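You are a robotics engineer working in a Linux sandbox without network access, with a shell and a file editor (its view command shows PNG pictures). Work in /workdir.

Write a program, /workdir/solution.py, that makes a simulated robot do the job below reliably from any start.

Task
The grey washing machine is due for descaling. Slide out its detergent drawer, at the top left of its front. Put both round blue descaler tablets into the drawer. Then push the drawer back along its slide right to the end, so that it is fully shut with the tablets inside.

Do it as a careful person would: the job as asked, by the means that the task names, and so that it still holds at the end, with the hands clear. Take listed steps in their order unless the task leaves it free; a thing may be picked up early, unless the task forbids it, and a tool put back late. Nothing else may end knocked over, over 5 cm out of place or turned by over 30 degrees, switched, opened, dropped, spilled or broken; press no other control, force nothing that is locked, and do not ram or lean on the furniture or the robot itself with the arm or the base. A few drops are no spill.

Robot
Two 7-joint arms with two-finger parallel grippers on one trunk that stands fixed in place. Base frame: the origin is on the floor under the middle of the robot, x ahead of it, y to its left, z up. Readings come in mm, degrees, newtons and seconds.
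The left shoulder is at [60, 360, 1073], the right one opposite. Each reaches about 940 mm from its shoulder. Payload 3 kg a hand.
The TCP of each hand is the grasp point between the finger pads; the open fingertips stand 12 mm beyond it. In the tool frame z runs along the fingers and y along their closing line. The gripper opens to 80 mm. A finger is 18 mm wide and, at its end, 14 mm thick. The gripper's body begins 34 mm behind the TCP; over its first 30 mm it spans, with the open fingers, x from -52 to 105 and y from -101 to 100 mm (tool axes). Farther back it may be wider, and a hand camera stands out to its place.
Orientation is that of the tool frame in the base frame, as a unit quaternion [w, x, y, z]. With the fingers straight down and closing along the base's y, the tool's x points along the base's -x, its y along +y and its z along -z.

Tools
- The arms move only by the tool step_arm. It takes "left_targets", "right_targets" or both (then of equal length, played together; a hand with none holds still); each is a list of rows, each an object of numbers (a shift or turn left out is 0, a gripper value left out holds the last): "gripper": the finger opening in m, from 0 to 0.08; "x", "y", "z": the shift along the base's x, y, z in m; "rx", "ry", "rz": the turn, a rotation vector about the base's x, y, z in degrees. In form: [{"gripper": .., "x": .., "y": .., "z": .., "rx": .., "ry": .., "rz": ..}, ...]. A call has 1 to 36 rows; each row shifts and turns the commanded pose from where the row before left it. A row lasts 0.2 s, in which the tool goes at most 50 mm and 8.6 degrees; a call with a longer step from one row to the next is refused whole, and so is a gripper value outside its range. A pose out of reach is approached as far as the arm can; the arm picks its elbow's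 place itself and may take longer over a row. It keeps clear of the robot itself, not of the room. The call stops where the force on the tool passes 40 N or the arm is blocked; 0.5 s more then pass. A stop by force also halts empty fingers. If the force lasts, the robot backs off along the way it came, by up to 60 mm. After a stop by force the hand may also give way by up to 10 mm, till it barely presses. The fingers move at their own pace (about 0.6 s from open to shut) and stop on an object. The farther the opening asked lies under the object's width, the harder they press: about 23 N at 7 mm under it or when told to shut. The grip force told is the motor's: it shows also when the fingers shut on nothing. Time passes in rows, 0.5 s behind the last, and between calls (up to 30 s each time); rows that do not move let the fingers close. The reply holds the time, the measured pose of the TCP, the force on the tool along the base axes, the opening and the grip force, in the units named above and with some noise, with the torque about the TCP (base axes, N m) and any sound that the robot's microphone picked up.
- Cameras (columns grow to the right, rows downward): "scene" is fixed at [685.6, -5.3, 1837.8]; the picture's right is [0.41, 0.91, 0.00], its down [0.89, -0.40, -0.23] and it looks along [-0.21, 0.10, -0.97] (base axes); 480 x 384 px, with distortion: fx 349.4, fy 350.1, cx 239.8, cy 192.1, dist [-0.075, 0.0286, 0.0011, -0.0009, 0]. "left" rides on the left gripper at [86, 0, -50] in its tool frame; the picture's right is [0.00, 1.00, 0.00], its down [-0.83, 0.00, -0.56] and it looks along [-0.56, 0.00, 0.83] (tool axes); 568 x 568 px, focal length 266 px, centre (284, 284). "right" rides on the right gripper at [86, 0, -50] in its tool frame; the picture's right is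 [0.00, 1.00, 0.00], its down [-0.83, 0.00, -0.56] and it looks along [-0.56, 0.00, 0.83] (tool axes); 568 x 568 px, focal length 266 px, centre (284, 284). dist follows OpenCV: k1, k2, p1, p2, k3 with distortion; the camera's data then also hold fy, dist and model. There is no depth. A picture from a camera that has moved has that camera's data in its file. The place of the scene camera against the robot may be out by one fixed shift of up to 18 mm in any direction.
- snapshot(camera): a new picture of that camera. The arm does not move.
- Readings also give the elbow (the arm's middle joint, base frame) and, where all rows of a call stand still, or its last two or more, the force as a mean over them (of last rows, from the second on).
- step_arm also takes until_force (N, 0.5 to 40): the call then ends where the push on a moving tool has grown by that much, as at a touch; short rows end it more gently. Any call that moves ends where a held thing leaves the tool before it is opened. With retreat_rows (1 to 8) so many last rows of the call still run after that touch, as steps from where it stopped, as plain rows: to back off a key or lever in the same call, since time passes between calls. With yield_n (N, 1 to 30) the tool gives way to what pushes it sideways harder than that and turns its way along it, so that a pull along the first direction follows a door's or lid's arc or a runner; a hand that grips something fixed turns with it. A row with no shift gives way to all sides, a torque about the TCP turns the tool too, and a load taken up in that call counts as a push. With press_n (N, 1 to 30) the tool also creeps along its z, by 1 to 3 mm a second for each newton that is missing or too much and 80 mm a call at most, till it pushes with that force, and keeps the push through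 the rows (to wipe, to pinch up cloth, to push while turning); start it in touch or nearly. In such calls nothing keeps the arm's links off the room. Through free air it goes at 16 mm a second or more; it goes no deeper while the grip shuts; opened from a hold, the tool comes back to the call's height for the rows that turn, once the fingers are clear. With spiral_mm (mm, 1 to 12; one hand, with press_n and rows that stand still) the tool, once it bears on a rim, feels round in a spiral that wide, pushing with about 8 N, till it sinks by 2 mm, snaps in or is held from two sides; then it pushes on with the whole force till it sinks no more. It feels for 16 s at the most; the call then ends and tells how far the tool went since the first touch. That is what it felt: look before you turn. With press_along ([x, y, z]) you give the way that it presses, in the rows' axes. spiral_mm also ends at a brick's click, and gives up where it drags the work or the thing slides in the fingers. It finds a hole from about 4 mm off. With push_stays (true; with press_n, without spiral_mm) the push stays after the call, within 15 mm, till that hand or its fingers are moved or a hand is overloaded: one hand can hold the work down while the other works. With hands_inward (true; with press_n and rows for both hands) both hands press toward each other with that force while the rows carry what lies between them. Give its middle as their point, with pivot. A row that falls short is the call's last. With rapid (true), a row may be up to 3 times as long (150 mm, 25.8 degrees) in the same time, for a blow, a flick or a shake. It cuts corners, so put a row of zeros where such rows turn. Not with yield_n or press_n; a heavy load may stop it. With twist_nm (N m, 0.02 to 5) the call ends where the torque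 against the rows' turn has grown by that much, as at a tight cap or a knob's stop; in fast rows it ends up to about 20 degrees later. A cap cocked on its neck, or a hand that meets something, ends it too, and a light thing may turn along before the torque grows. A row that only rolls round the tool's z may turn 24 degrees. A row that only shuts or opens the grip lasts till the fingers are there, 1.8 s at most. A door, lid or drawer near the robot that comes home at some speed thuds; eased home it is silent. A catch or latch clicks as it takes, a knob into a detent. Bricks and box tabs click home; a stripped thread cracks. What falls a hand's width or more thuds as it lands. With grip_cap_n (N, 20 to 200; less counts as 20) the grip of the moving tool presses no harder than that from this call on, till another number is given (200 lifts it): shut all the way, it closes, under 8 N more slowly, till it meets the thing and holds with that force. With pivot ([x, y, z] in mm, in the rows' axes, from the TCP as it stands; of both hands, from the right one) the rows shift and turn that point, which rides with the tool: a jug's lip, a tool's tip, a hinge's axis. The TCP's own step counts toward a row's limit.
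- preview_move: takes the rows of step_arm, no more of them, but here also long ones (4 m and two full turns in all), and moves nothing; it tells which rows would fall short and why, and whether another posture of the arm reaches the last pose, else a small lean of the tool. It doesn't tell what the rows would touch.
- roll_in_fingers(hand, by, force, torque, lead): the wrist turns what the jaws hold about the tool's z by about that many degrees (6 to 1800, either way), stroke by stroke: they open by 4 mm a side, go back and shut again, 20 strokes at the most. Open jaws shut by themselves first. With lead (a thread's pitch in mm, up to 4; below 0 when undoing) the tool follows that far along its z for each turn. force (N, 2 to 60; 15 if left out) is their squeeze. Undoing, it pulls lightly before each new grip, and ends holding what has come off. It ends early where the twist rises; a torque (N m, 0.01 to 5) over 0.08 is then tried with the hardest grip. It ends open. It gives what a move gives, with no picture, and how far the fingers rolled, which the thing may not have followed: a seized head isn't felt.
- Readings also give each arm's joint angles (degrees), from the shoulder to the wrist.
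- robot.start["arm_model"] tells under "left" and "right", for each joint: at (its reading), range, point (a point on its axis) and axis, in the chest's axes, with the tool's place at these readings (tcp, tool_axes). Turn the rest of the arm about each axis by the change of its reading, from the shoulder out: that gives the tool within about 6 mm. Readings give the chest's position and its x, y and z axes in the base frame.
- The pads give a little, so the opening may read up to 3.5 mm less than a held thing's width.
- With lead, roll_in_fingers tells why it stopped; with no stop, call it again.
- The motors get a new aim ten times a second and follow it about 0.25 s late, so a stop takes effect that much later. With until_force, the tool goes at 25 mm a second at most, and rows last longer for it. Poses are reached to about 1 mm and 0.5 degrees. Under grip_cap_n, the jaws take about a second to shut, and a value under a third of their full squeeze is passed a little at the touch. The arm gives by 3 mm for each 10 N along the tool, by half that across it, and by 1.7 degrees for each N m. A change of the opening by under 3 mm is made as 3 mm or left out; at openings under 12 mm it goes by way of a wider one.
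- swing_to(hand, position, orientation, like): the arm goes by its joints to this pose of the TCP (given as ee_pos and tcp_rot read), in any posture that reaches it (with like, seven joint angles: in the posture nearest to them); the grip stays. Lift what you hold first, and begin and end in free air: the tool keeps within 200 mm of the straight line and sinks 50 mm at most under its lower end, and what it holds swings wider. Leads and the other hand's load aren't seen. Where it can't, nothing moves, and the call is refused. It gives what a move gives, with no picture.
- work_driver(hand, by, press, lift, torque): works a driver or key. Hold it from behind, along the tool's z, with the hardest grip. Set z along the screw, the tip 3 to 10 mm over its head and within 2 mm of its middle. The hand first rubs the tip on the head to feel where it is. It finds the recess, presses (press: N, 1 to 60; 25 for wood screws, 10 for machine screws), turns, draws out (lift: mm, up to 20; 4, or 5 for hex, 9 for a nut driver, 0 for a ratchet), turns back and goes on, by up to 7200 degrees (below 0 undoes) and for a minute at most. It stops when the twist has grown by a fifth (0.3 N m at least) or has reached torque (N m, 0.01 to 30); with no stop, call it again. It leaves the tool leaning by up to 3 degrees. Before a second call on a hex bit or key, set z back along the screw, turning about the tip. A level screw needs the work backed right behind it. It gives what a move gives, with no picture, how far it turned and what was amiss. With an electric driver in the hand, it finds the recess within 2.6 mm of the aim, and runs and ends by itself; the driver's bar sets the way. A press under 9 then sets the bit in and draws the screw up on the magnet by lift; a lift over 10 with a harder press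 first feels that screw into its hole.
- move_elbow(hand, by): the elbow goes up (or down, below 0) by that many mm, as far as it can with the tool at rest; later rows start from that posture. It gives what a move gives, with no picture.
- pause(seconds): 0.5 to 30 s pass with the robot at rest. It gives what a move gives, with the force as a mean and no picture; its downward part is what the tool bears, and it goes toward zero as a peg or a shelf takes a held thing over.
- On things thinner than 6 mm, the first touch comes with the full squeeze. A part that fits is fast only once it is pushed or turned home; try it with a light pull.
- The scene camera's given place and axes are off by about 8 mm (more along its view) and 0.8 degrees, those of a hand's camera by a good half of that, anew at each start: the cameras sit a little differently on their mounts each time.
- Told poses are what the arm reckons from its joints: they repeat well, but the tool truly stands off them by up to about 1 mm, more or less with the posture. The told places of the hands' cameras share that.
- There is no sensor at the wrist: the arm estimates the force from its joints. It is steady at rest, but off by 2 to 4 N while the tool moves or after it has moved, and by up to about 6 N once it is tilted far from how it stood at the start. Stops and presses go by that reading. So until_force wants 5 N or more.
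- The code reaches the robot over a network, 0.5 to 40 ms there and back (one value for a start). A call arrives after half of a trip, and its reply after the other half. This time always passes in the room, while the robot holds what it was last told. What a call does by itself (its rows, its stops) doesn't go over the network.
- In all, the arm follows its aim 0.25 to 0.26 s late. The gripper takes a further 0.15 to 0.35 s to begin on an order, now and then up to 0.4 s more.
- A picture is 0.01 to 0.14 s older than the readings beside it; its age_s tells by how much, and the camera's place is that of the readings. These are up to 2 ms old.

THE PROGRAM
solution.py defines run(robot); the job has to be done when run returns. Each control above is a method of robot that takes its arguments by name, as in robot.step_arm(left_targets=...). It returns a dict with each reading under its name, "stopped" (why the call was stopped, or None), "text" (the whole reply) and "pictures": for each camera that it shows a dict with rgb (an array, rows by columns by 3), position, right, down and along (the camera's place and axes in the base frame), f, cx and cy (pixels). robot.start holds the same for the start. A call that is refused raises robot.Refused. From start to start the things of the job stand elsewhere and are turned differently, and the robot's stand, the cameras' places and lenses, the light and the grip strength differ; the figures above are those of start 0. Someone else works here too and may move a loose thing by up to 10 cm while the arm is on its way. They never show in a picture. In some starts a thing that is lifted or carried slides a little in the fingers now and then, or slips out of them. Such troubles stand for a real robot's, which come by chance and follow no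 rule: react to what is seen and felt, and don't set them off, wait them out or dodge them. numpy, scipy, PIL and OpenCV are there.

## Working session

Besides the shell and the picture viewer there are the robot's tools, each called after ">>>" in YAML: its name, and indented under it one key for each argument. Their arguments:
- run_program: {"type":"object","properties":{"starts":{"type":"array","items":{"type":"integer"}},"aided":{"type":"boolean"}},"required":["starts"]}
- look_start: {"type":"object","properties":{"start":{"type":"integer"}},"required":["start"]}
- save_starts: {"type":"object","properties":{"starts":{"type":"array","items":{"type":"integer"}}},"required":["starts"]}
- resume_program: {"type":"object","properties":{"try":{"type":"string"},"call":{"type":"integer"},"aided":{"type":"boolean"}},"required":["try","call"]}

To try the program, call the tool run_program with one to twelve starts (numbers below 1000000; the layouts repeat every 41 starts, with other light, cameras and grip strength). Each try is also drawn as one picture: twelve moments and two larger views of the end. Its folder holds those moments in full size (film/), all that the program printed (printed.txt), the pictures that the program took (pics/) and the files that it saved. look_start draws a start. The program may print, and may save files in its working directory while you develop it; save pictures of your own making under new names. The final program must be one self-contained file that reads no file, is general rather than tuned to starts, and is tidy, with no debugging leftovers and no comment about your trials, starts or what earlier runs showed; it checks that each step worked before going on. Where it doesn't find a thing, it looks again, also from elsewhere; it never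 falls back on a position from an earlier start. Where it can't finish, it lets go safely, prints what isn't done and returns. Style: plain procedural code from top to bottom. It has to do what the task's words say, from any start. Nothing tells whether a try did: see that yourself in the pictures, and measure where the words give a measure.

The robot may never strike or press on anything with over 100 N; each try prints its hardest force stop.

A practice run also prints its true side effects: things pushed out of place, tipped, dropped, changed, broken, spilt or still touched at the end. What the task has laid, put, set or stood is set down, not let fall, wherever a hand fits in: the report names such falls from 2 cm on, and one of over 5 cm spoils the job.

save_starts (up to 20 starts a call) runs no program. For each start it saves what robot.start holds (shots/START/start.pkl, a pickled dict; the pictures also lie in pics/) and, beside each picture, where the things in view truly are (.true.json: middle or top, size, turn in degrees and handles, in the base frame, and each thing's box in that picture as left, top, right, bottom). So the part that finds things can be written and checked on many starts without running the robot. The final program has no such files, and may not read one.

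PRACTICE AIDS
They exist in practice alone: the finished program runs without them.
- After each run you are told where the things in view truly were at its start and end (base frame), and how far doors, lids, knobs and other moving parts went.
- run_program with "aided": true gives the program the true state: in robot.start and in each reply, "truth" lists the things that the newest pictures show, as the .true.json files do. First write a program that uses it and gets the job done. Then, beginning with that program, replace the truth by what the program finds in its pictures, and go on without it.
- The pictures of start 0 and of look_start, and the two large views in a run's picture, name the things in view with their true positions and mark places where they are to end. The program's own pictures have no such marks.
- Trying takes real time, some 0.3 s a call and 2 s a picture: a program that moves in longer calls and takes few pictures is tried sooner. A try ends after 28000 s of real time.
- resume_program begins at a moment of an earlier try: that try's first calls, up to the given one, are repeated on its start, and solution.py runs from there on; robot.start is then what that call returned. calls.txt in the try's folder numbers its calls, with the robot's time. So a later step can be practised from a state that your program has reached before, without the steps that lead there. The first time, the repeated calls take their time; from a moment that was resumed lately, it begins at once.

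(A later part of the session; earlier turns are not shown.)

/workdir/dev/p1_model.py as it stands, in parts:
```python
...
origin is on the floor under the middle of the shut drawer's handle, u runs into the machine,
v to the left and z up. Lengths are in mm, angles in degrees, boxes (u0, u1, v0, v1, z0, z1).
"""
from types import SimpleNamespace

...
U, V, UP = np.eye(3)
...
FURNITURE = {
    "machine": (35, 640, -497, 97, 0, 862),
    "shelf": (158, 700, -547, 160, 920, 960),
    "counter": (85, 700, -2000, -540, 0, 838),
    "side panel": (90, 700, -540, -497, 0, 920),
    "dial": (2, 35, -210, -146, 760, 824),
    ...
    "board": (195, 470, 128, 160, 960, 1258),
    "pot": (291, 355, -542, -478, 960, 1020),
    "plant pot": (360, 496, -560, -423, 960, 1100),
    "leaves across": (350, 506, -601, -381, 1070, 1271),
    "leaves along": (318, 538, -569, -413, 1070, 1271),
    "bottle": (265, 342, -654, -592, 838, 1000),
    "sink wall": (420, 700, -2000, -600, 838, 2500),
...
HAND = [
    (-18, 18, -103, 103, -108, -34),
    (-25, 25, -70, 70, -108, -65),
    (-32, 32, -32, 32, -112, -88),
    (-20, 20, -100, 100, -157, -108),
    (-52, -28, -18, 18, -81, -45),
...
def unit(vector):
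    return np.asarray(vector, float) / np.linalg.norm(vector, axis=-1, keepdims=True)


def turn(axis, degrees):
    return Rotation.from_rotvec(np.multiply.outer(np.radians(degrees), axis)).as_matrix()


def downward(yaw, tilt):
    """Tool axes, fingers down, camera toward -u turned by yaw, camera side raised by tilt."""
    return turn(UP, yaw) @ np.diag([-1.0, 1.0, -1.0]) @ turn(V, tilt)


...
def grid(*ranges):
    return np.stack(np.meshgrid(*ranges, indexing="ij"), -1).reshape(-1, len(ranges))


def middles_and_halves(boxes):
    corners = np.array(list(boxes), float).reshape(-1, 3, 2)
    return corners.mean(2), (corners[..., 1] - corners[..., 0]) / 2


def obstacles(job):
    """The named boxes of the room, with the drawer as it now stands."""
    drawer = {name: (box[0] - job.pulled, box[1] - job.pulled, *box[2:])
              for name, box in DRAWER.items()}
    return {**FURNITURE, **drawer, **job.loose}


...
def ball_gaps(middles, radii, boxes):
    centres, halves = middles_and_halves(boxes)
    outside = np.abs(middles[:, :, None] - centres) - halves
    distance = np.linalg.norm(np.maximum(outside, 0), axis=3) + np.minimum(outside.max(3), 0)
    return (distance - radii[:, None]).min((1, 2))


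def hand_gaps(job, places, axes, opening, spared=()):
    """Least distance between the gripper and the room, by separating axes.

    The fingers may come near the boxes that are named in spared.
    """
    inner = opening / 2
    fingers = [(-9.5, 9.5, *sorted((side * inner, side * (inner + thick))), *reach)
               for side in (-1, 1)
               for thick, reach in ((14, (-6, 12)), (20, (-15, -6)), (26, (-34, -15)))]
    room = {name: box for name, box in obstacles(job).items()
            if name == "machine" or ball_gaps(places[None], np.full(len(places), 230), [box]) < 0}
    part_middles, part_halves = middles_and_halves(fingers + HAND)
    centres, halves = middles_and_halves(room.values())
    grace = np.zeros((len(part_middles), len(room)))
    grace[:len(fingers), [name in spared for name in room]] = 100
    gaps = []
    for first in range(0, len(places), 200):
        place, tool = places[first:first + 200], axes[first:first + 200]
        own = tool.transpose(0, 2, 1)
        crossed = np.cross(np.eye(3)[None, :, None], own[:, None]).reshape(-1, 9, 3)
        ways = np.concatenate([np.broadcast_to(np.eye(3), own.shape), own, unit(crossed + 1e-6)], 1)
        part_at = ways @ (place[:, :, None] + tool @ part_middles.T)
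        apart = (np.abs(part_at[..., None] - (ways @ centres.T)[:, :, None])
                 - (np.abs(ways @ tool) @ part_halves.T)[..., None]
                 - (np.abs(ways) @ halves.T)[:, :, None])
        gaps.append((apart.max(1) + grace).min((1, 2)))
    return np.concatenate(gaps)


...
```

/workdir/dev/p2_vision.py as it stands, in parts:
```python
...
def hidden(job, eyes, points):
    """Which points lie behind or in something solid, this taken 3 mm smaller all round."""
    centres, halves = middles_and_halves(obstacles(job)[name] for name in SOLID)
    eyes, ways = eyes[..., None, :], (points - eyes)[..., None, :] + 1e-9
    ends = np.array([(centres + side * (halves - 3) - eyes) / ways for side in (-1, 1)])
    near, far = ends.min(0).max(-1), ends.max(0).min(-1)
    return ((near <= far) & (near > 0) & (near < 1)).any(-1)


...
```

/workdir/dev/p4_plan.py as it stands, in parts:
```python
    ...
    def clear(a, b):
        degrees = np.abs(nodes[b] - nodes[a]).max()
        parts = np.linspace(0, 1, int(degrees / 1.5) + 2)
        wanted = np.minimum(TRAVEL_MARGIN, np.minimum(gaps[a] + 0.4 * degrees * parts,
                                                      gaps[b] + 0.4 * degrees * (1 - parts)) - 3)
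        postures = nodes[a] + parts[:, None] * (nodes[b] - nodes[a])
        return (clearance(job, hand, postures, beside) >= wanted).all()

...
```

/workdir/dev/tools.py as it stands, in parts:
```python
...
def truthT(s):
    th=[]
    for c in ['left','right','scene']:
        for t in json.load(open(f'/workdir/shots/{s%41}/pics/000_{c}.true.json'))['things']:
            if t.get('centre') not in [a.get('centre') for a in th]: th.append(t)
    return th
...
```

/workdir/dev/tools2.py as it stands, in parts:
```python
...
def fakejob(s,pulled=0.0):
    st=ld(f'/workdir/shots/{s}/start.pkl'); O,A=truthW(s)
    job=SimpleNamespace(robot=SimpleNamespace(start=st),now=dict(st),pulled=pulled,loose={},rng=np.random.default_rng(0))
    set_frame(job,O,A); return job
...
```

```bash
cd /workdir/dev && cat p4_plan.py && cat tools2.py && cat tools.py
```

```text
# ---------------------------------------------------------------- planning

ARM_MARGIN, JOINT_MARGIN, TRAVEL_MARGIN = 15.0, 9.0, 25.0
WORK_ZONE = (-330, 300, -560, 150, 700, 1350)
CAMERA, CAMERA_LOOK = np.array([86.0, 0.0, -50.0]), np.array([-0.56, 0.0, 0.83])
HANDLE_STANDOFF = 45.0
HANDLE_OPENING, PICK_OPENING, RELEASE_OPENING = 40.0, 52.0, 40.0


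def posture_of(job, hand):
    return np.array(job.now[f"{hand}_joint angles"], float)


def clearance(job, hand, postures, beside):
    tcp, tool, _, _ = forward(job.arms[hand], postures)
    return np.minimum(arm_gaps(job, hand, postures, beside),
                      hand_gaps(job, tcp, tool, job.now[f"{hand}_finger_gap"]))


def rest_posture(job, hand):
    """A posture near the upright fold that keeps an arm off the room and out of the work."""
    arm = job.arms[hand]
    fold = np.array([0, -35, 0, 130, 0, 85, 0])
    postures = fold + job.rng.uniform(-1, 1, (1500, 7)) * [150, 25, 30, 25, 20, 30, 70]
    middles, radii = arm_balls(arm, postures)
    aside = ball_gaps(middles[:, 7:], radii[7:], [WORK_ZONE])
    outward = -arm.inward * (middles[:, 7:] @ job.axes.T + job.origin)[..., 1]
    own_side = (outward - radii[7:]).min(1)
    free = clearance(job, hand, postures, posture_of(job, OTHER[hand]))
    merit = (np.minimum(aside, 150) + np.minimum(own_side, 220) + 5 * np.minimum(free, 60)
             - 0.3 * np.abs(postures - fold).sum(1))
    return postures[np.where(joint_room(arm, postures) > JOINT_MARGIN, merit, -np.inf).argmax()]


def stop(places, axes, opening, margin, *spared):
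    """One stop of a course: a tool pose for each candidate, and the rules for the way there."""
    return SimpleNamespace(places=places, axes=axes, opening=opening, margin=margin, spared=spared)


def reach_for(job, hand, places, axes, costs, tries):
    """Clear postures for tool poses, from random beginnings; and the pose's number for each."""
    arm = job.arms[hand]
    wrists = places - 215 * axes[:, :, 2]
    which = np.flatnonzero((np.linalg.norm(wrists - arm.points[1], axis=1) < 800) & np.isfinite(costs))
    if not len(which):
        return which, np.zeros((0, 7))
    which = job.rng.choice(which, tries)
    seeds = job.rng.uniform([-90, -60, -90, 60, -160, 0, -200], [90, 70, 90, 160, 160, 160, 110], (tries, 7))
    seeds[::10] = posture_of(job, hand)
    postures, reached = inverse(arm, places[which], axes[which], seeds, 25)
    good = reached & (joint_room(arm, postures) > JOINT_MARGIN)
    good &= arm_gaps(job, hand, postures, job.rests[OTHER[hand]]) > ARM_MARGIN
    return which[good], postures[good]


def rehearse(job, hand, course, which, postures):
    """Lead postures along their candidates' courses. The cost of each grows with every
    narrow pass, and is infinite where the arm cannot follow or comes too near something."""
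    arm = job.arms[hand]
    costs = np.zeros(len(which))
    postures = postures.copy()
    for last, next_stop in zip(course[:1] + course, course):
        alive = np.flatnonzero(np.isfinite(costs))
        if not len(alive):
            break
        places, axes = last.places[which[alive]], last.axes[which[alive]]
        shifts = next_stop.places[which[alive]] - places
        turns = turn_between(axes, next_stop.axes[which[alive]])
        count = int(max(np.linalg.norm(shifts, axis=1).max() / 18,
                        np.degrees(np.linalg.norm(turns, axis=1).max()) / 7)) + 1
        slack = np.full(len(alive), 15.0)
        for part in np.arange(1, count + 1) / count:
            on = np.flatnonzero(slack > 0)
            if not len(on):
                break
            place = places[on] + part * shifts[on]
            tool = Rotation.from_rotvec(part * turns[on]).as_matrix() @ axes[on]
            moved, reached = inverse(arm, place, tool, postures[alive[on]], 4)
            smooth = np.abs(moved - postures[alive[on]]).max(1) < 16
            postures[alive[on]] = moved
            slack[on] = np.min([
                np.where(reached & smooth, slack[on], -1), joint_room(arm, moved) - JOINT_MARGIN,
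                arm_gaps(job, hand, moved, job.rests[OTHER[hand]]) - ARM_MARGIN,
                hand_gaps(job, place, tool, next_stop.opening, next_stop.spared) - next_stop.margin], 0)
        costs[alive] += np.where(slack > 0, (15 - slack) ** 2 / 8, np.inf)
    return costs


def plans_for(job, hand, course, costs, tries=2000):
    """The ways in which a hand can run one of the candidate courses, the best first."""
    which, postures = reach_for(job, hand, course[0].places, course[0].axes, costs, tries)
    totals = (costs[which] + 0.03 * np.abs(postures - posture_of(job, hand)).sum(1)
              + rehearse(job, hand, course, which, postures))
    return [SimpleNamespace(hand=hand, posture=postures[i], cost=totals[i], course=[
        stop(s.places[which[i]].copy(), s.axes[which[i]], s.opening, s.margin, *s.spared) for s in course])
            for i in np.argsort(totals)[:8] if np.isfinite(totals[i])]


def route(job, hand, goals, costs):
    """Postures that lead an arm, straight by its joints, to one of the goals; and its number."""
    arm, start, beside = job.arms[hand], posture_of(job, hand), posture_of(job, OTHER[hand])
    ends = np.vstack([start, goals, job.rests[hand]])
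    first, second = ends[job.rng.integers(len(ends), size=(2, 900))]
    first[::2] = start
    vias = first + job.rng.uniform(0, 1, (900, 1)) ** 2 * (second - first)
    vias += job.rng.normal(size=(900, 7)) * job.rng.uniform(4, 35, (900, 1))
    vias = vias[joint_room(arm, vias) > JOINT_MARGIN]
    vias = vias[clearance(job, hand, vias, beside) > TRAVEL_MARGIN + 15][:300]
    nodes = np.vstack([ends, vias])
    gaps = clearance(job, hand, nodes, beside)
    lengths = np.linalg.norm((nodes[:, None] - nodes) * [1.5, 1.5, 1, 1, 0.6, 0.6, 0.4], axis=2)
    weights = 10 + lengths * (1 + lengths / 600)
    sound = set()

    def clear(a, b):
        degrees = np.abs(nodes[b] - nodes[a]).max()
        parts = np.linspace(0, 1, int(degrees / 1.5) + 2)
        wanted = np.minimum(TRAVEL_MARGIN, np.minimum(gaps[a] + 0.4 * degrees * parts,
                                                      gaps[b] + 0.4 * degrees * (1 - parts)) - 3)
        postures = nodes[a] + parts[:, None] * (nodes[b] - nodes[a])
        return (clearance(job, hand, postures, beside) >= wanted).all()

    for _ in range(400):
        distances, previous = dijkstra(weights, indices=0, return_predecessors=True)
        totals = distances[1:len(goals) + 1] + 10 * np.asarray(costs)
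        if not np.isfinite(totals.min()):
            break
        path = [totals.argmin() + 1]
        while path[0]:
            path.insert(0, previous[path[0]])
        for a, b in zip(path, path[1:]):
            if (a, b) not in sound and not clear(a, b):
                weights[a, b] = weights[b, a] = 0
                break
            sound.add((a, b))
        else:
            return nodes[path[1:]], path[-1] - 1
    return None, None


def handle_plans(job, hand, pull):
    """Ways to come at the shut drawer's handle, grip it, draw it out by pull and leave."""
    count = 1000
    pitch, slant = job.rng.uniform(5, 36, count), job.rng.uniform(-40, 48, count)
    axes = turn(V, pitch) @ turn(UP, slant) @ turn(V, 90) @ turn(UP, job.rng.choice([90, -90], count))
    grip = HANDLE + np.outer(job.rng.uniform(-35, 35, count), V) - 2 * axes[:, :, 2]
    back = HANDLE_STANDOFF * axes[:, :, 2]
    course = [stop(grip - back, axes, HANDLE_OPENING, 15),
              stop(grip, axes, HANDLE_OPENING, 7, "handle"),
              stop(grip - pull * U, axes, HANDLE_OPENING, 7, "handle"),
              stop(grip - pull * U - back, axes, HANDLE_OPENING, 7)]
    costs = 0.3 * np.abs(pitch - 20) + 0.5 * np.abs(slant) + 0.2 * np.abs(grip[:, 1])
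    return plans_for(job, hand, course, costs)


def nudge_plans(job, hand, goal):
    """Ways to slide the partly open drawer on, with the fingertips against its front plate."""
    count = 600
    yaw, tilt = job.rng.uniform(-20, 20, count), job.rng.uniform(-20, 20, count)
    axes = downward(yaw + job.rng.choice([0, 180], count), tilt)
    outer, inner, _, _, _, top = DRAWER["drawer front"]
    face, side = (inner, 1) if goal > job.pulled else (outer, -1)
    tips = np.outer(job.rng.uniform(-30, 30, count), V) + face * U + (top - 3) * UP
    first, last = tips + (20 * side - job.pulled) * U, tips + (12 * side - goal) * U
    off = last + 10 * side * U
    course = [stop(first + 55 * UP, axes, 0, 15), stop(first, axes, 0, 3),
              stop(last, axes, 0, 3, "drawer front"), stop(off, axes, 0, 3, "drawer front"),
              stop(off + 55 * UP, axes, 0, 3, "drawer front")]
    return plans_for(job, hand, course, 0.5 * np.abs(yaw) + 0.3 * np.abs(tilt))


def look_plans(job, hand, target):
    """Ways to hold a hand's camera so that it shows the target and what lies around it."""
    count = 400
    tilt = job.rng.uniform(-40, 40, count)
    axes = downward(job.rng.uniform(-180, 180, count), tilt)
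    distance = job.rng.uniform(200, 380, count)
    sight = axes @ (turn(V, job.rng.uniform(0, 20, count)) @ CAMERA_LOOK)[..., None]
    eyes = target - distance[:, None] * sight[..., 0]
    around = target + grid((-20, 20), (-40, 40), (0,))
    seen = ~hidden(job, eyes[:, None], around).any(1) & (sight[:, 2, 0] < -0.75)
    if not seen.any():
        return []
    course = [stop((eyes - axes @ CAMERA)[seen], axes[seen], PICK_OPENING, TRAVEL_MARGIN + 5)]
    return plans_for(job, hand, course, 0.05 * distance[seen], tries=600)


def grasps(job, tablet):
    """Places, yaws and tilts in which the fingers fit around a tablet, and their costs."""
    count = 1500
    yaw, tilt = job.rng.uniform(-180, 180, count), job.rng.uniform(-48, 48, count)
    axes = downward(yaw, tilt)
    sine, cosine = np.sin(np.radians(tilt)), np.cos(np.radians(tilt))
    pinch = np.column_stack([-7 * sine, np.zeros(count), np.full(count, 9.0)])
    places = tablet.middle - (axes @ pinch[..., None])[..., 0]
    places[:, 2] = tablet.middle[2] - TABLET_HEIGHT / 2 + 3 + 12 * cosine + 9 * np.abs(sine)
    gaps = np.minimum(hand_gaps(job, places, axes, PICK_OPENING, [tablet.support]),
                      hand_gaps(job, places - 80 * axes[:, :, 2], axes, PICK_OPENING) - 8)
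    fit = gaps > 4
    return places[fit], yaw[fit], tilt[fit], 0.3 * np.abs(tilt[fit])


def releases(job):
    """Places, yaws and tilts in which the fingers get deep into the open drawer."""
    count = 1500
    places = job.rng.uniform((70, -22, 782), (165, 22, 782), (count, 3)) - job.pulled * U
    yaw = job.rng.uniform(-35, 35, count) + job.rng.choice([0, 0, 180], count)
    tilt = job.rng.uniform(-15, 42, count)
    axes = downward(yaw, tilt)
    fit = sinking = hand_gaps(job, places, axes, RELEASE_OPENING + 2) > 3.5
    sinking = np.flatnonzero(sinking)
    while len(sinking):
        gaps = hand_gaps(job, places[sinking] - 2 * UP, axes[sinking], RELEASE_OPENING + 2)
        sinking = sinking[gaps > 3.5]
        places[sinking] -= 2 * UP
    return places[fit], yaw[fit], tilt[fit], 4 * (places[fit, 2] - 760)


def waystations(job, tablet):
    """Places on the machine's top, nearer to the drawer than the tablet is."""
    count = 300
    top = FURNITURE["machine"][5]
    places = job.rng.uniform((88, -300, top + 16), (100, -90, top + 16), (count, 3))
    places = places[places[:, 1] > tablet.middle[1] + 60]
    return places, job.rng.uniform(-180, 180, len(places)), None, 0.1 * np.abs(places[:, 1] + 170)


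def carry_plans(job, hand, tablet, picks, drops):
    """Ways to take a tablet and bring it, over the shelf and the machine's top, to a drop."""
    count = 3000
    if not len(picks[0]) or not len(drops[0]):
        return []
    reachable, _ = reach_for(job, hand, picks[0], downward(picks[1], picks[2]), picks[3], 1500)
    if not len(reachable):
        return []
    pick = job.rng.choice(reachable, count)
    grip, yaw, tilt, costs = (values[pick] for values in picks)
    into_drawer = drops[2] is not None
    if into_drawer:
        reachable, _ = reach_for(job, hand, drops[0], downward(drops[1], drops[2]), drops[3], 1500)
        if not len(reachable):
            return []
        drop = job.rng.choice(reachable, count)
        low, last_yaw, last_tilt, drop_costs = (values[drop] for values in drops)
    else:
        drop = job.rng.integers(len(drops[0]), size=count)
        low, last_yaw, last_tilt, drop_costs = drops[0][drop], drops[1][drop], tilt, drops[3][drop]
        low[:, 2] = FURNITURE["machine"][5] + TABLET_HEIGHT / 2 + grip[:, 2] - tablet.middle[2]
    swing = (last_yaw - yaw + 180) % 360 - 180
    swing -= 360 * np.sign(swing) * (np.abs(swing) + job.rng.uniform(0, 200, count) > 290)
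    axes, last_axes = downward(yaw, tilt), downward(last_yaw, last_tilt)
    lifted = grip - 30 * axes[:, :, 2]
    out = np.column_stack([job.rng.uniform(55, 105, count), np.maximum(lifted[:, 1], -470),
                           np.maximum(lifted[:, 2], 900) + job.rng.uniform(0, 20, count)])
    over = np.column_stack([job.rng.uniform(55, 95, count), low[:, 1], job.rng.uniform(900, 960, count)])
    middle = (out + over) / 2
    above = np.column_stack([low[:, :2], over[:, 2]])
    parts = np.sort(job.rng.uniform(-0.3, 1.3, (2, count)).clip(0, 1), 0)
    parts = [0.5 * parts[0], np.clip(parts[1], 0.35, 0.65), np.ones(count)]
    turned = [downward(yaw + part * swing, tilt + part * (last_tilt - tilt)) for part in parts]
    support, base = tablet.support, "tray" if into_drawer else "machine"
    course = [stop(grip - 80 * axes[:, :, 2], axes, PICK_OPENING, 12),
              stop(grip, axes, PICK_OPENING, 4, support),
              stop(lifted, axes, 32, 4, support),
              stop(out, turned[0], 32, 6),
              stop(middle, turned[1], 32, 12),
              stop(over, turned[2], 32, 12),
              stop(above, last_axes, 32, 10),
              stop(low, last_axes, RELEASE_OPENING + 2, 3, base)]
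    costs = costs + drop_costs + 0.05 * np.abs(swing) + 0.1 * (over[:, 2] - 900)
    return plans_for(job, hand, course, costs, tries=2000)


exec(open('/workdir/dev/tools.py').read())
_unit=unit
for f in sorted(glob.glob('/workdir/dev/p[0-9]_*.py')): exec(compile(open(f).read(),f,'exec'))
def fakejob(s,pulled=0.0):
    st=ld(f'/workdir/shots/{s}/start.pkl'); O,A=truthW(s)
    job=SimpleNamespace(robot=SimpleNamespace(start=st),now=dict(st),pulled=pulled,loose={},rng=np.random.default_rng(0))
    set_frame(job,O,A); return job
def startviews(s,pulled=0.0):
    job=fakejob(s,pulled); st=job.now; M=ld('/workdir/dev/mounts.pkl'); job.mounts={h:M[s,h] for h in OTHER}
    return job,{c:(hand_view(job,c,st['pictures'][c],st) if c!='scene' else view_of(st['pictures'][c])) for c in ('right','left','scene')}
exec(open('/workdir/dev/base.py').read()); exec(open('/workdir/dev/kin.py').read())
import json,time,glob,os
def truthT(s):
    th=[]
    for c in ['left','right','scene']:
        for t in json.load(open(f'/workdir/shots/{s%41}/pics/000_{c}.true.json'))['things']:
            if t.get('centre') not in [a.get('centre') for a in th]: th.append(t)
    return th
def truthW(s):
    dr=[t for t in truthT(s) if t['name']=='detergent drawer'][0]
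    u=-unit(dr['axis']); return np.array(dr['handles'][0])*[1,1,0],np.column_stack([u,np.cross(UP,u),UP])
def ld(f): return pickle.load(open(f,'rb'))
def ldpic(f):
    p=json.load(open(f[:-4]+'.json')); p={k:(np.array(v) if isinstance(v,list) else v) for k,v in p.items()}; p['rgb']=cv2.imread(f)[...,::-1].copy(); return p
def toW(p,O,A):
    p=dict(p); p['position']=A.T@(p['position']-O)
    for k in('right','down','along'): p[k]=A.T@p[k]
    return p
def proj(p,X):
    d=np.asarray(X,float)-p['position']; z=d@p['along']; x=d@p['right']/z; y=d@p['down']/z
    if 'dist' in p:
        k1,k2,p1,p2,k3=p['dist']; r=x*x+y*y; g=1+k1*r+k2*r*r
        x,y=x*g+2*p1*x*y+p2*(r+2*x*x),y*g+p1*(r+2*y*y)+2*p2*x*y
    return np.stack([p['cx']+p['f']*x,p['cy']+p.get('fy',p['f'])*y],-1),z
def ray(p,px): return unit(p['along']+p['right']*(px[0]-p['cx'])/p['f']+p['down']*(px[1]-p['cy'])/p['f'])
def onplane(p,px,ax,val):
    d=ray(p,px); return p['position']+d*(val-p['position'][ax])/d[ax]
def tri(obs):
    M=np.zeros((3,3)); b=np.zeros(3)
    for p,px in obs:
        d=ray(p,px); N=np.eye(3)-np.outer(d,d); M+=N; b+=N@p['position']
    X=np.linalg.solve(M,b); return X,[np.linalg.norm(proj(p,X)[0]-px).round(1) for p,px in obs]
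def boxedges(b):
    u,v,z=b[0:2],b[2:4],b[4:6]; E=[]
    for j in v:
        for k in z: E.append(((u[0],j,k),(u[1],j,k)))
    for i in u:
        for k in z: E.append(((i,v[0],k),(i,v[1],k)))
        for j in v: E.append(((i,j,z[0]),(i,j,z[1])))
    return E
def draw(p,edges,s=2,col=(0,255,0),im=None):
    if im is None: im=cv2.resize(p['rgb'][...,::-1],None,fx=s,fy=s,interpolation=cv2.INTER_CUBIC)
    for a,b in edges:
        px,z=proj(p,np.linspace(a,b,60)); px=(px+0.0)*s
        for i in range(59):
            if z[i]>15 and z[i+1]>15 and np.abs(px[i]).max()<5000 and i%3<2: cv2.line(im,tuple((px[i]*16).astype(int)),tuple((px[i+1]*16).astype(int)),col,1,cv2.LINE_AA,4)
    return im
def ortho(p,ax,val,r1,r2,s=2,grid=20):
    o=[i for i in range(3) if i!=ax]
    a=np.arange(r1[0],r1[1],1/s); b=np.arange(r2[0],r2[1],1/s)
    X=np.zeros((len(b),len(a),3)); X[...,ax]=val; X[...,o[0]]=a[None]; X[...,o[1]]=b[:,None]
    px,z=proj(p,X); px=(px-0.5).astype(np.float32); px[z<1]=-10
    return cv2.remap(p['rgb'][...,::-1],px[...,0],px[...,1],cv2.INTER_LINEAR)
def gridon(im,r1,r2,s=2,g=20):
    im=im.copy()
    for a in range(int(np.ceil(r1[0]/g)*g),int(r1[1]),g):
        x=int((a-r1[0])*s); cv2.putText(im,str(a),(x+1,10),0,0.33,(0,255,255),1)
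        for b in range(int(np.ceil(r2[0]/g)*g),int(r2[1]),g):
            cv2.drawMarker(im,(x,int((b-r2[0])*s)),(0,255,0),cv2.MARKER_CROSS,4)
    for b in range(int(np.ceil(r2[0]/g)*g),int(r2[1]),g): cv2.putText(im,str(b),(0,int((b-r2[0])*s)-2),0,0.33,(0,255,255),1)
    return im
```

```bash
cd /workdir/dev && cat t17.py && cat t18.py && cat t19.py && cat t20.py && cat t13.py && cat ../solution.py
```

```text
exec(open('dev/tools2.py').read())
import sys
np.set_printoptions(precision=0)
def tabs(job,s): return [SimpleNamespace(middle=job.axes.T@(t['centre']-job.origin),support='shelf') for t in truthT(s) if t['name']=='descaler tablet']
def box(t): m=t.middle; return (m[0]-16,m[0]+16,m[1]-16,m[1]+16,m[2]-7,m[2]+7)
def yt(a): return f'y{np.degrees(np.arctan2(-a[0,1],a[1,1])):.0f} t{np.degrees(np.arcsin(a[2,0])):.0f}'
def d(P): return f'{len(P)}/{P[0].cost:.0f} {yt(P[0].course[0].axes)}>{yt(P[0].course[-1].axes)} z{P[0].course[-1].places[2]:.0f}' if P else '-'
for s in (map(int,sys.argv[1:]) if sys.argv[1:] else range(41)):
    job=fakejob(s,160); t0=time.time()
    job.rests={h:rest_posture(job,h) for h in OTHER}
    line=f'{s} L{job.arms["left"].points[1][:2]} '
    R=releases(job); T=tabs(job,s)
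    for i,t in enumerate(T):
        job.loose={'t':box(T[1-i])}; G=grasps(job,t); line+=f'\n   {t.middle[:2]} n{len(G[0])}'
        P={h:carry_plans(job,h,t,G,R) for h in OTHER}
        line+=''.join(f' | {h} {d(P[h])}' for h in P)
        if not P['left'] and not P['right']: line+=' | relay '+d(carry_plans(job,'right',t,G,waystations(job,t)))
    print(line,round(time.time()-t0,1),flush=True)
exec(open('dev/tools2.py').read())
import sys
np.set_printoptions(precision=0)
def tabs(job,s): return [SimpleNamespace(middle=job.axes.T@(t['centre']-job.origin),support='shelf') for t in truthT(s) if t['name']=='descaler tablet']
F=dict(FURNITURE)
for s in range(41):
    job=fakejob(s,160); T=tabs(job,s)
    for i,t in enumerate(T):
        if t.middle[0]<235: continue
        m=T[1-i].middle; job.loose={}
        G=grid(np.arange(-180,180,4.),np.arange(-64,65,4.)); yaw,tilt=G.T; axes=downward(yaw,tilt)
        sine, cosine = np.sin(np.radians(tilt)), np.cos(np.radians(tilt))
        pinch = np.column_stack([-7 * sine, 0*sine, 0*sine+9])
        places = t.middle - (axes @ pinch[..., None])[..., 0]
        places[:, 2] = 960 + 3 + 12 * cosine + 9 * np.abs(sine)
        g=hand_gaps(job,places,axes,46,['shelf'])
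        out=f'{s} {t.middle[:2]} n>4 {(g>4).sum()}'
        for sel in (np.abs(yaw)<=45,(np.abs(yaw)>45)&(np.abs(yaw)<135),np.abs(yaw)>=135):
            b=np.where(sel,g,-99).argmax()
            lim={}
            for n in ('microwave','microwave controls','pot','plant pot','leaves across','leaves along','shelf'):
                FURNITURE.clear(); FURNITURE.update({'machine':F['machine'],n:F[n]}); lim[n]=hand_gaps(job,places[b:b+1],axes[b:b+1],46,['shelf'])[0]
            FURNITURE.update(F); k=sorted(lim,key=lim.get)[:2]
            out+=f' | y{yaw[b]:.0f} t{tilt[b]:.0f} {g[b]:.0f} {k[0]},{k[1]} {lim[k[1]]:.0f}'
        if (g>4).sum()<60: print(out)
exec(open('dev/tools2.py').read())
u,v,z=np.arange(280,600,5.),np.arange(-640,-340,5.),np.arange(980,1320,5.)
X=grid(u,v,z).astype(np.float32); yes=np.zeros(len(X)); no=np.zeros(len(X))
for s in range(41):
    job,V3=startviews(s)
    for c in ('right','scene'):
        vw=V3[c]; rgb=cv2.GaussianBlur(vw.rgb.astype(np.float32),(0,0),1)+10
        rgb/=np.median(rgb[(rgb.mean(2)>120)&(vw.free>0)],axis=0)
        green=(rgb[...,1]/rgb[...,2]>1.25)&(rgb[...,1]/rgb[...,0]>1.05)
        green=cv2.morphologyEx(green.astype(np.uint8),cv2.MORPH_OPEN,np.ones((3,3),np.uint8))
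        green=cv2.morphologyEx(green,cv2.MORPH_CLOSE,np.ones((15,15),np.uint8)).astype(np.float32)
        green[vw.free==0]=np.nan
        if c=='scene': continue
        val=sample(green,project(vw,X@job.axes.T+job.origin)); ok=np.isfinite(val)&~hidden(job,job.axes.T@(vw.place-job.origin),X)
        yes+=ok&(val>0.5); no+=ok&(val<=0.5)
occ=((yes>=5)&(no<=0.12*(yes+no))).reshape(len(u),len(v),len(z))
ims=[]
for k in range(8,len(z),6):
    im=cv2.resize((occ[:,:,k:k+6].any(2)*255).astype(np.uint8),None,fx=5,fy=5,interpolation=cv2.INTER_NEAREST); im=cv2.cvtColor(im,cv2.COLOR_GRAY2BGR)
    im=gridon(im,(-640,-340),(280,600),1,40); cv2.putText(im,f'z{z[k]:.0f}',(200,300),0,0.6,(0,0,255),2); ims.append(im)
ims=ims[:10]
cv2.imwrite('v/a.png',np.vstack([np.hstack(ims[:5]),np.hstack(ims[5:10])]))
exec(open('dev/tools2.py').read())
ims=[]
for i in range(5):
    p=ld(f'runs/008_start0/h{i}.pkl'); t,R=p['left_pose']
    E=[(t+R@np.array(a,float),t+R@np.array(b,float)) for bx in HAND for a,b in boxedges(bx)]
    c=proj(p,t+R@(0,0,-90))[0]*3
    for im in (draw(p,[],3),draw(p,E,3)):
        x,y=int(np.clip(c[0]-400,0,1704-800)),int(np.clip(c[1]-350,0,1704-700)); ims.append(cv2.resize(im[y:y+700,x:x+800],None,fx=.6,fy=.6,interpolation=cv2.INTER_AREA))
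cv2.imwrite('v/a.png',np.vstack([np.hstack([ims[0],ims[4],ims[2],ims[6]]),np.hstack([ims[1],ims[5],ims[3],ims[7]])]))
exec(open('dev/tools2.py').read())
np.set_printoptions(precision=1)
E=[]
for s in range(41):
    job,V3=startviews(s); vs=list(V3.values()); t0=time.time()
    ty=np.degrees(np.arctan2(job.axes[1,0],job.axes[0,0]))
    a=room_angle(vs); err=lambda x:job.axes[:2,:2].T@(x[:2]-job.origin[:2])
    m=border_match(job,vs,9,3)
    (o,sc,lead),yaw=max(((best_origin(m,np.zeros(3)+turn(UP,y)@(600,0,0),y,(500,1200),12),y) for y in (a-90,a)),key=lambda r:r[0][1])
    m=border_match(job,vs[:2],2.5,10)
    x,sc2,lead2=best_origin(m,o,yaw,(25,100),2.5)
    c=turn(UP,yaw)@(100,-300,0)
    f=lambda e:(x+[e[0],e[1],0]+c-turn(UP,e[2])@c,yaw+e[2])
    e=polish(lambda e:m(*f(e))[0],np.zeros(3),[2,2,0.4]); x2,y2=f(e)
    E.append([*err(x2),y2-ty,*err(x),yaw-ty])
    print(s,err(o),round(sc,2),round(lead,2),'| mid',err(x),round(sc2,2),round(lead2,2),'| fine',err(x2),round(y2-ty,2),m(x2,y2)[0].round(2),round(time.time()-t0,1))
print(np.mean(E,0),np.std(E,0).round(2).tolist())
import numpy as np, cv2, pickle
from scipy.spatial.transform import Rotation as Rot
np.set_printoptions(suppress=True,precision=1,linewidth=160)
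UP=np.array([0,0,1.])
def unit(a): a=np.array(a,float); return a/np.linalg.norm(a)
def qmat(q): return Rot.from_quat([q[1],q[2],q[3],q[0]]).as_matrix()
def matq(R): q=Rot.from_matrix(R).as_quat(); return [float(q[3]),float(q[0]),float(q[1]),float(q[2])]
def frame(z,x):
    z=unit(z); x=np.array(x,float); x=unit(x-z*(x@z)); return np.column_stack([x,np.cross(z,x),z])
class Bot:
    def __init__(s,robot):
        s.r=robot; s.s=robot.start; s.n=0; s.log=[]
    def pose(s,h): return np.array(s.s[h+'_ee_pos'],float),qmat(s.s[h+'_tcp_rot'])
    def took(s,r,tag=''):
        s.s=r; s.log.append({k:v for k,v in r.items() if k not in('pictures',)}); return r
    def show(s,h,tag=''):
        r=s.s; print(tag,h,'t',r['time_s'],'p',r[h+'_ee_pos'],'F',r[h+'_contact_force'],'gap',r[h+'_finger_gap'],r[h+'_grip_force'],'q',r[h+'_joint angles'],'stop',r['stopped'])
    def rows(s,h,p,R,step=30,turn=7,grip=None):
        p0,R0=s.pose(h); d=np.array(p)-p0; w=Rot.from_matrix(R@R0.T).as_rotvec(degrees=True)
        n=max(1,int(np.ceil(max(np.linalg.norm(d)/step,np.linalg.norm(w)/turn))))
        row=dict(zip(['x','y','z','rx','ry','rz'],map(float,[*(d/n/1000),*(w/n)])))
        if grip is not None: row['gripper']=grip/1000
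        return [row]*n
    def move(s,h,p,R=None,step=30,turn=7,grip=None,**kw):
        if R is None: R=s.pose(h)[1]
        rows=s.rows(h,p,R,step,turn,grip)
        for i in range(0,len(rows),36):
            r=s.took(s.r.step_arm(**{h+'_targets':rows[i:i+36]},**kw))
            if r['stopped']: break
        s.show(h,'move'); return r
    def grip(s,h,g,**kw):
        r=s.took(s.r.step_arm(**{h+'_targets':[{'gripper':g/1000}]},**kw)); s.show(h,'grip'); return r
    def snap(s,c,name=None):
        r=s.r.snapshot(camera=c); p=r['pictures'][c]
        if name:
            p=dict(p); 
            for h in('left','right'): p[h+'_pose']=s.pose(h)
            pickle.dump(p,open(name+'.pkl','wb'))
        return p
def washer_truth(st):
    dr=[t for t in st['truth'] if t['name']=='detergent drawer'][0] if isinstance(st['truth'],list) else [t for t in st['truth']['things'] if t['name']=='detergent drawer'][0]
    u=-unit(dr['axis']); return np.array(dr['handles'][0])*[1,1,0],np.column_stack([u,np.cross(UP,u),UP])
def arm_of(st,h):
    m=st['arm_model'][h]; C=np.array(st['chest axes']).T; c=np.array(st['chest position'])
    return dict(at=np.array(m['at']),rng=np.array(m['range']),P=np.array(m['point'])@C.T+c,A=np.array([unit(a) for a in m['axis']])@C.T,t=C@m['tcp']+c,T=C@np.array(m['tool_axes']).T)
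def fk(a,q):
    q=np.atleast_2d(q); n=len(q); R=np.tile(np.eye(3),(n,1,1)); t=np.zeros((n,3)); P=np.zeros((n,7,3)); A=np.zeros((n,7,3))
    ang=np.radians(q-a['at'])
    for i in range(7):
        P[:,i]=R@a['P'][i]+t; A[:,i]=R@a['A'][i]
        K=np.cross(np.eye(3),a['A'][i])
        R=R@(np.eye(3)+np.sin(ang[:,i,None,None])*K+(1-np.cos(ang[:,i,None,None]))*(K@K))
        t=P[:,i]-R@a['P'][i]
    return R@a['t']+t,R@a['T'],P,A
def ik(a,p,R,q,it=60,margin=3):
    q=np.array(np.atleast_2d(q),float)
    for _ in range(it):
        p1,R1,P,A=fk(a,q)
        e=np.hstack([(p-p1)/200,Rot.from_matrix(R@R1.transpose(0,2,1)).as_rotvec()])
        J=np.concatenate([np.cross(A,p1[:,None]-P)/200,A],2)
        dq=np.degrees(J@np.linalg.solve(J.transpose(0,2,1)@J+2e-3*np.eye(6),e[...,None]))[...,0]
        q=np.clip(q+dq*np.minimum(1,25/(np.abs(dq).max(1,keepdims=True)+1e-9)),a['rng'][:,0]+margin,a['rng'][:,1]-margin)
    return q,np.abs(e).max(1)<3e-3
def run(robot):
    b=Bot(robot)
    O,A=washer_truth(robot.start); W=lambda *p:O+A@np.array(p,float)
    show=b.show; b.show=lambda *a:None
    def here(h): return A.T@(b.pose(h)[0]-O)
    def probe(h,tag,p,R,d,n,step=2):
        b.move(h,W(*p),A@R); show(h)
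        r=b.move(h,W(*(np.array(p)+np.array(d)*n)),A@R,step=step,until_force=6)
        print(tag,here(h),'stop' if r['stopped'] else 'free',A.T@r[h+'_contact_force'])
        b.move(h,W(*p),A@R)
    X=frame([0,0,-1],[-1,0,0]); Y=frame([0,0,-1],[0,-1,0])
    b.move('left',[380,200,1100],X,grip=40)
    b.move('right',[420,-250,1250],X); b.move('right',[420,-250,1250],Y)
    b.move('right',[400,-50,1190],frame([0,.83,-.56],[0,-.56,-.83])); show('right')
    for i,ang in enumerate((0,45,90,-45,-90)):
        R=Rot.from_euler('z',ang,degrees=True).as_matrix()@X
        if ang==-45: b.move('left',[400,200,1100],X)
        b.move('left',[400,200,1100],R); b.snap('right',f'h{i}')
    b.move('right',[420,-250,1250],Y)
    b.move('left',[400,200,1100],X,grip=0); b.grip('left',0); b.grip('right',0)
    T=frame([0,1,-1],[0,-1,-1])
    b.move('left',W(-50,-50,1100),Y)
    for uu in (50,-50,-100,-150,-200,-250):
        probe('left',f'wall {uu}',(uu,70,1050),T,(0,1,0),140,3)
    b.move('left',W(-100,-50,1100),Y)
    b.move('right',W(100,-450,1100),Y)
    T=frame([0,1,-1],[0,-1,-1])
    probe('right','mw side',(240,-360,1100),T,(0,1,0),50)
    b.move('right',W(100,-450,1100),Y)
    probe('right','shelf edge',(120,-450,950),frame([1,0,-3],[-1,0,0]),(1,0,0),50)
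    probe('right','shelf top',(190,-430,1000),X,(0,0,-1),40,1)
```

View /workdir/start0/pics/000_scene.png

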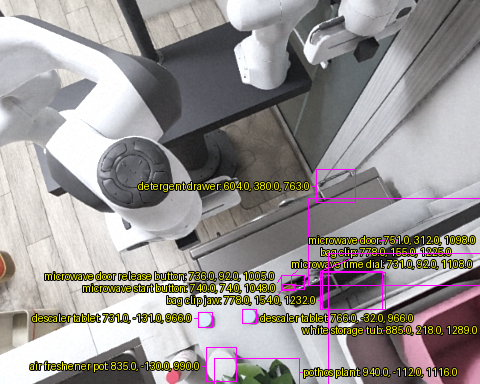

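View /workdir/start0/pics/000_right.png

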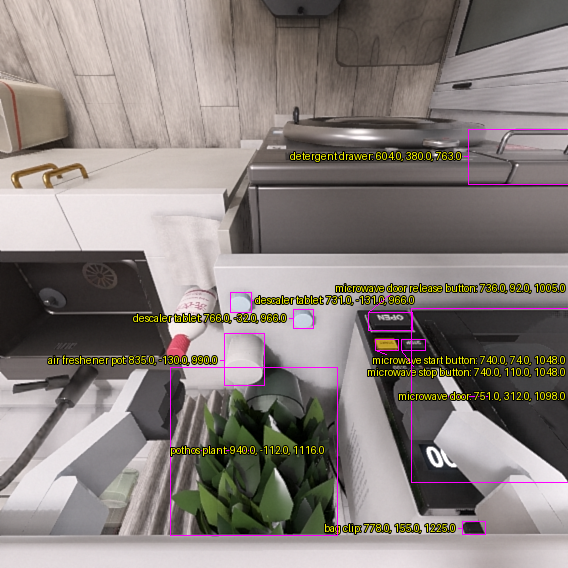

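```bash
cd /workdir && python - <<'EOF'
import re
s=open('dev/p1_model.py').read()
s=s.replace('''v to the left and z up. Lengths are in mm, angles in degrees, boxes (u0, u1, v0, v1, z0, z1).
''','''v to the left and z up. Lengths are in mm, angles in degrees, boxes (u0, u1, v0, v1, z0, z1).
A seventh number rounds a box off sideways by that radius, which also gives upright cylinders.
''')
s=s.replace('''    "pot": (291, 355, -542, -478, 960, 1020),
    "plant pot": (360, 496, -560, -423, 960, 1100),
    "leaves across": (350, 506, -601, -381, 1070, 1271),
    "leaves along": (318, 538, -569, -413, 1070, 1271),
''','''    "air freshener": (323, 323, -510, -510, 960, 1020, 32),
    "plant pot": (428, 428, -492, -492, 960, 1100, 68),
    "leaves": (428, 428, -492, -492, 1085, 1271, 108),
''')
s=s.replace("(-20, 20, -100, 100, -157, -108),","(-18, 18, -93, 93, -148, -108),")
s=s.replace('''def middles_and_halves(boxes):
    corners = np.array(list(boxes), float).reshape(-1, 3, 2)
    return corners.mean(2), (corners[..., 1] - corners[..., 0]) / 2
''','''def measures(boxes):
    """Middles, half sizes and rounding radii of boxes."""
    numbers = np.array([(*box, 0)[:7] for box in boxes], float)
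    low, high = numbers[:, 0:6:2], numbers[:, 1:6:2]
    return (low + high) / 2, (high - low) / 2, numbers[:, 6]
''')
s=s.replace('''    centres, halves = middles_and_halves(boxes)
    outside = np.abs(middles[:, :, None] - centres) - halves
    distance = np.linalg.norm(np.maximum(outside, 0), axis=3) + np.minimum(outside.max(3), 0)
    return (distance - radii[:, None]).min((1, 2))
''','''    """Least distance between each row of balls and the boxes."""
    def corner(a, b):
        return np.where((a > 0) & (b > 0), np.hypot(a, b), np.maximum(a, b))

    centres, halves, rounds = measures(boxes)
    u, v, z = np.moveaxis(np.abs(middles[:, :, None] - centres) - halves, 3, 0)
    return (corner(corner(u, v) - rounds, z) - radii[:, None]).min((1, 2))
''')
s=s.replace('''    part_middles, part_halves = middles_and_halves(fingers + HAND)
    centres, halves = middles_and_halves(room.values())
''','''    part_middles, part_halves, _ = measures(fingers + HAND)
    centres, halves, rounds = measures(room.values())
    fixed = np.vstack([turn(UP, np.arange(0, 180, 22.5 if rounds.any() else 90)) @ U, UP])
''')
s=s.replace('''        ways = np.concatenate([np.broadcast_to(np.eye(3), own.shape), own, unit(crossed + 1e-6)], 1)
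''','''        ways = np.concatenate([np.tile(fixed, (len(own), 1, 1)), own, unit(crossed + 1e-6)], 1)
        extent = np.abs(ways) @ halves.T + np.hypot(ways[..., :1], ways[..., 1:2]) * rounds
''')
s=s.replace('''                 - (np.abs(ways @ tool) @ part_halves.T)[..., None]
                 - (np.abs(ways) @ halves.T)[:, :, None])
''','''                 - (np.abs(ways @ tool) @ part_halves.T)[..., None] - extent[:, :, None])
''')
open('dev/p1_model.py','w').write(s)
s=open('dev/p2_vision.py').read()
s=s.replace("centres, halves = middles_and_halves(obstacles","centres, halves, _ = measures(obstacles")
open('dev/p2_vision.py','w').write(s)
EOF
cat > dev/t18.py <<'EOF'
exec(open('dev/tools2.py').read())
import sys
np.set_printoptions(precision=0)
def tabs(job,s): return [SimpleNamespace(middle=job.axes.T@(t['centre']-job.origin),support='shelf') for t in truthT(s) if t['name']=='descaler tablet']
F=dict(FURNITURE)
for s in range(41):
    job=fakejob(s,160); T=tabs(job,s)
    for i,t in enumerate(T):
        if t.middle[0]<235: continue
        m=T[1-i].middle; job.loose={}
        G=grid(np.arange(-180,180,4.),np.arange(-60,61,4.)); yaw,tilt=G.T; axes=downward(yaw,tilt)
        sine, cosine = np.sin(np.radians(tilt)), np.cos(np.radians(tilt))
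        pinch = np.column_stack([-7 * sine, 0*sine, 0*sine+9])
        places = t.middle - (axes @ pinch[..., None])[..., 0]
        places[:, 2] = 960 + 3 + 12 * cosine + 9 * np.abs(sine)
        g=hand_gaps(job,places,axes,46,['shelf'])
        B=np.stack([places-b*axes[:,:,2] for b in (135,175,215,258)],1)
        g=np.minimum(g,ball_gaps(B,np.full(4,49.),obstacles(job).values())-3)
        out=f'{s} {t.middle[:2]} n>4 {(g>4).sum()}'
        for sel in (np.abs(yaw)<=45,(np.abs(yaw)>45)&(np.abs(yaw)<135),np.abs(yaw)>=135):
            b=np.where(sel,g,-99).argmax()
            lim={}
            for n in ('microwave','microwave controls','air freshener','plant pot','leaves','shelf'):
                FURNITURE.clear(); FURNITURE.update({'machine':F['machine'],n:F[n]}); lim[n]=min(hand_gaps(job,places[b:b+1],axes[b:b+1],46,['shelf'])[0],ball_gaps(B[b:b+1],np.full(4,49.),[F[n]])[0]-3)
            FURNITURE.update(F); k=sorted(lim,key=lim.get)[:2]
            out+=f' | y{yaw[b]:.0f} t{tilt[b]:.0f} {g[b]:.0f} {k[0][:9]},{k[1][:9]} {lim[k[1]]:.0f}'
        if (g>4).sum()<100: print(out)
EOF
python dev/t18.py
```

```text
0 [ 254. -412.] n>4 20 | y20 t-36 0 microwave,shelf 2 | y116 t4 11 air fresh,microwave 16 | y-156 t48 9 shelf,air fresh 10
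2 [ 277. -427.] n>4 17 | y-44 t-4 7 microwave,air fresh 11 | y-48 t-4 11 microwave,air fresh 12 | y-164 t48 5 microwave,air fresh 6
5 [ 260. -395.] n>4 3 | y28 t-36 -3 shelf,air fresh -2 | y100 t0 4 air fresh,leaves 6 | y-156 t48 4 microwave,air fresh 7
6 [ 264. -421.] n>4 23 | y-44 t0 6 microwave,leaves 19 | y116 t4 11 air fresh,leaves 17 | y-160 t48 9 shelf,air fresh 10
8 [ 257. -354.] n>4 0 | y44 t-24 -9 microwave,microwave -9 | y72 t-32 3 microwave,leaves 4 | y-136 t60 -8 microwave,shelf -6
8 [ 267. -417.] n>4 14 | y-44 t0 3 microwave,leaves 17 | y112 t4 11 air fresh,leaves 11 | y-160 t48 5 air fresh,microwave 8
10 [ 275. -401.] n>4 2 | y20 t-40 -11 microwave,shelf -11 | y116 t4 5 microwave,leaves 8 | y-156 t56 -5 air fresh,microwave -2
16 [ 264. -411.] n>4 4 | y-44 t4 -2 microwave,leaves 6 | y112 t4 11 air fresh,microwave 14 | y-160 t52 3 microwave,shelf 4
25 [ 265. -392.] n>4 0 | y28 t-36 -5 microwave,air fresh -4 | y100 t0 4 air fresh,leaves 6 | y-156 t52 1 microwave,shelf 4
26 [ 264. -351.] n>4 0 | y44 t-40 -12 microwave,shelf -11 | y-92 t52 2 microwave,leaves 2 | y-136 t60 -10 microwave,shelf -6
29 [ 269. -438.] n>4 98 | y-44 t-8 12 air fresh,microwave 13 | y-52 t-12 14 microwave,microwave 15 | y-164 t44 13 air fresh,shelf 14
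33 [ 236. -348.] n>4 0 | y44 t-36 -3 microwave,shelf -3 | y88 t-32 1 microwave,leaves 4 | y-136 t56 -2 microwave,shelf -1
34 [ 284. -428.] n>4 5 | y-44 t-4 7 leaves,air fresh 7 | y-48 t-4 7 leaves,air fresh 7 | y-168 t52 3 microwave,shelf 4
36 [ 281. -416.] n>4 4 | y-44 t0 1 microwave,leaves 5 | y116 t4 6 leaves,air fresh 11 | y-160 t56 -3 air fresh,shelf -1
39 [ 288. -400.] n>4 0 | y-44 t4 -13 microwave,leaves -11 | y112 t0 4 air fresh,leaves 5 | y-160 t60 -9 air fresh,microwave -9
40 [ 255. -423.] n>4 50 | y-44 t4 10 microwave,leaves 10 | y-52 t0 17 microwave,microwave 18 | y-160 t44 14 microwave,shelf 14
```

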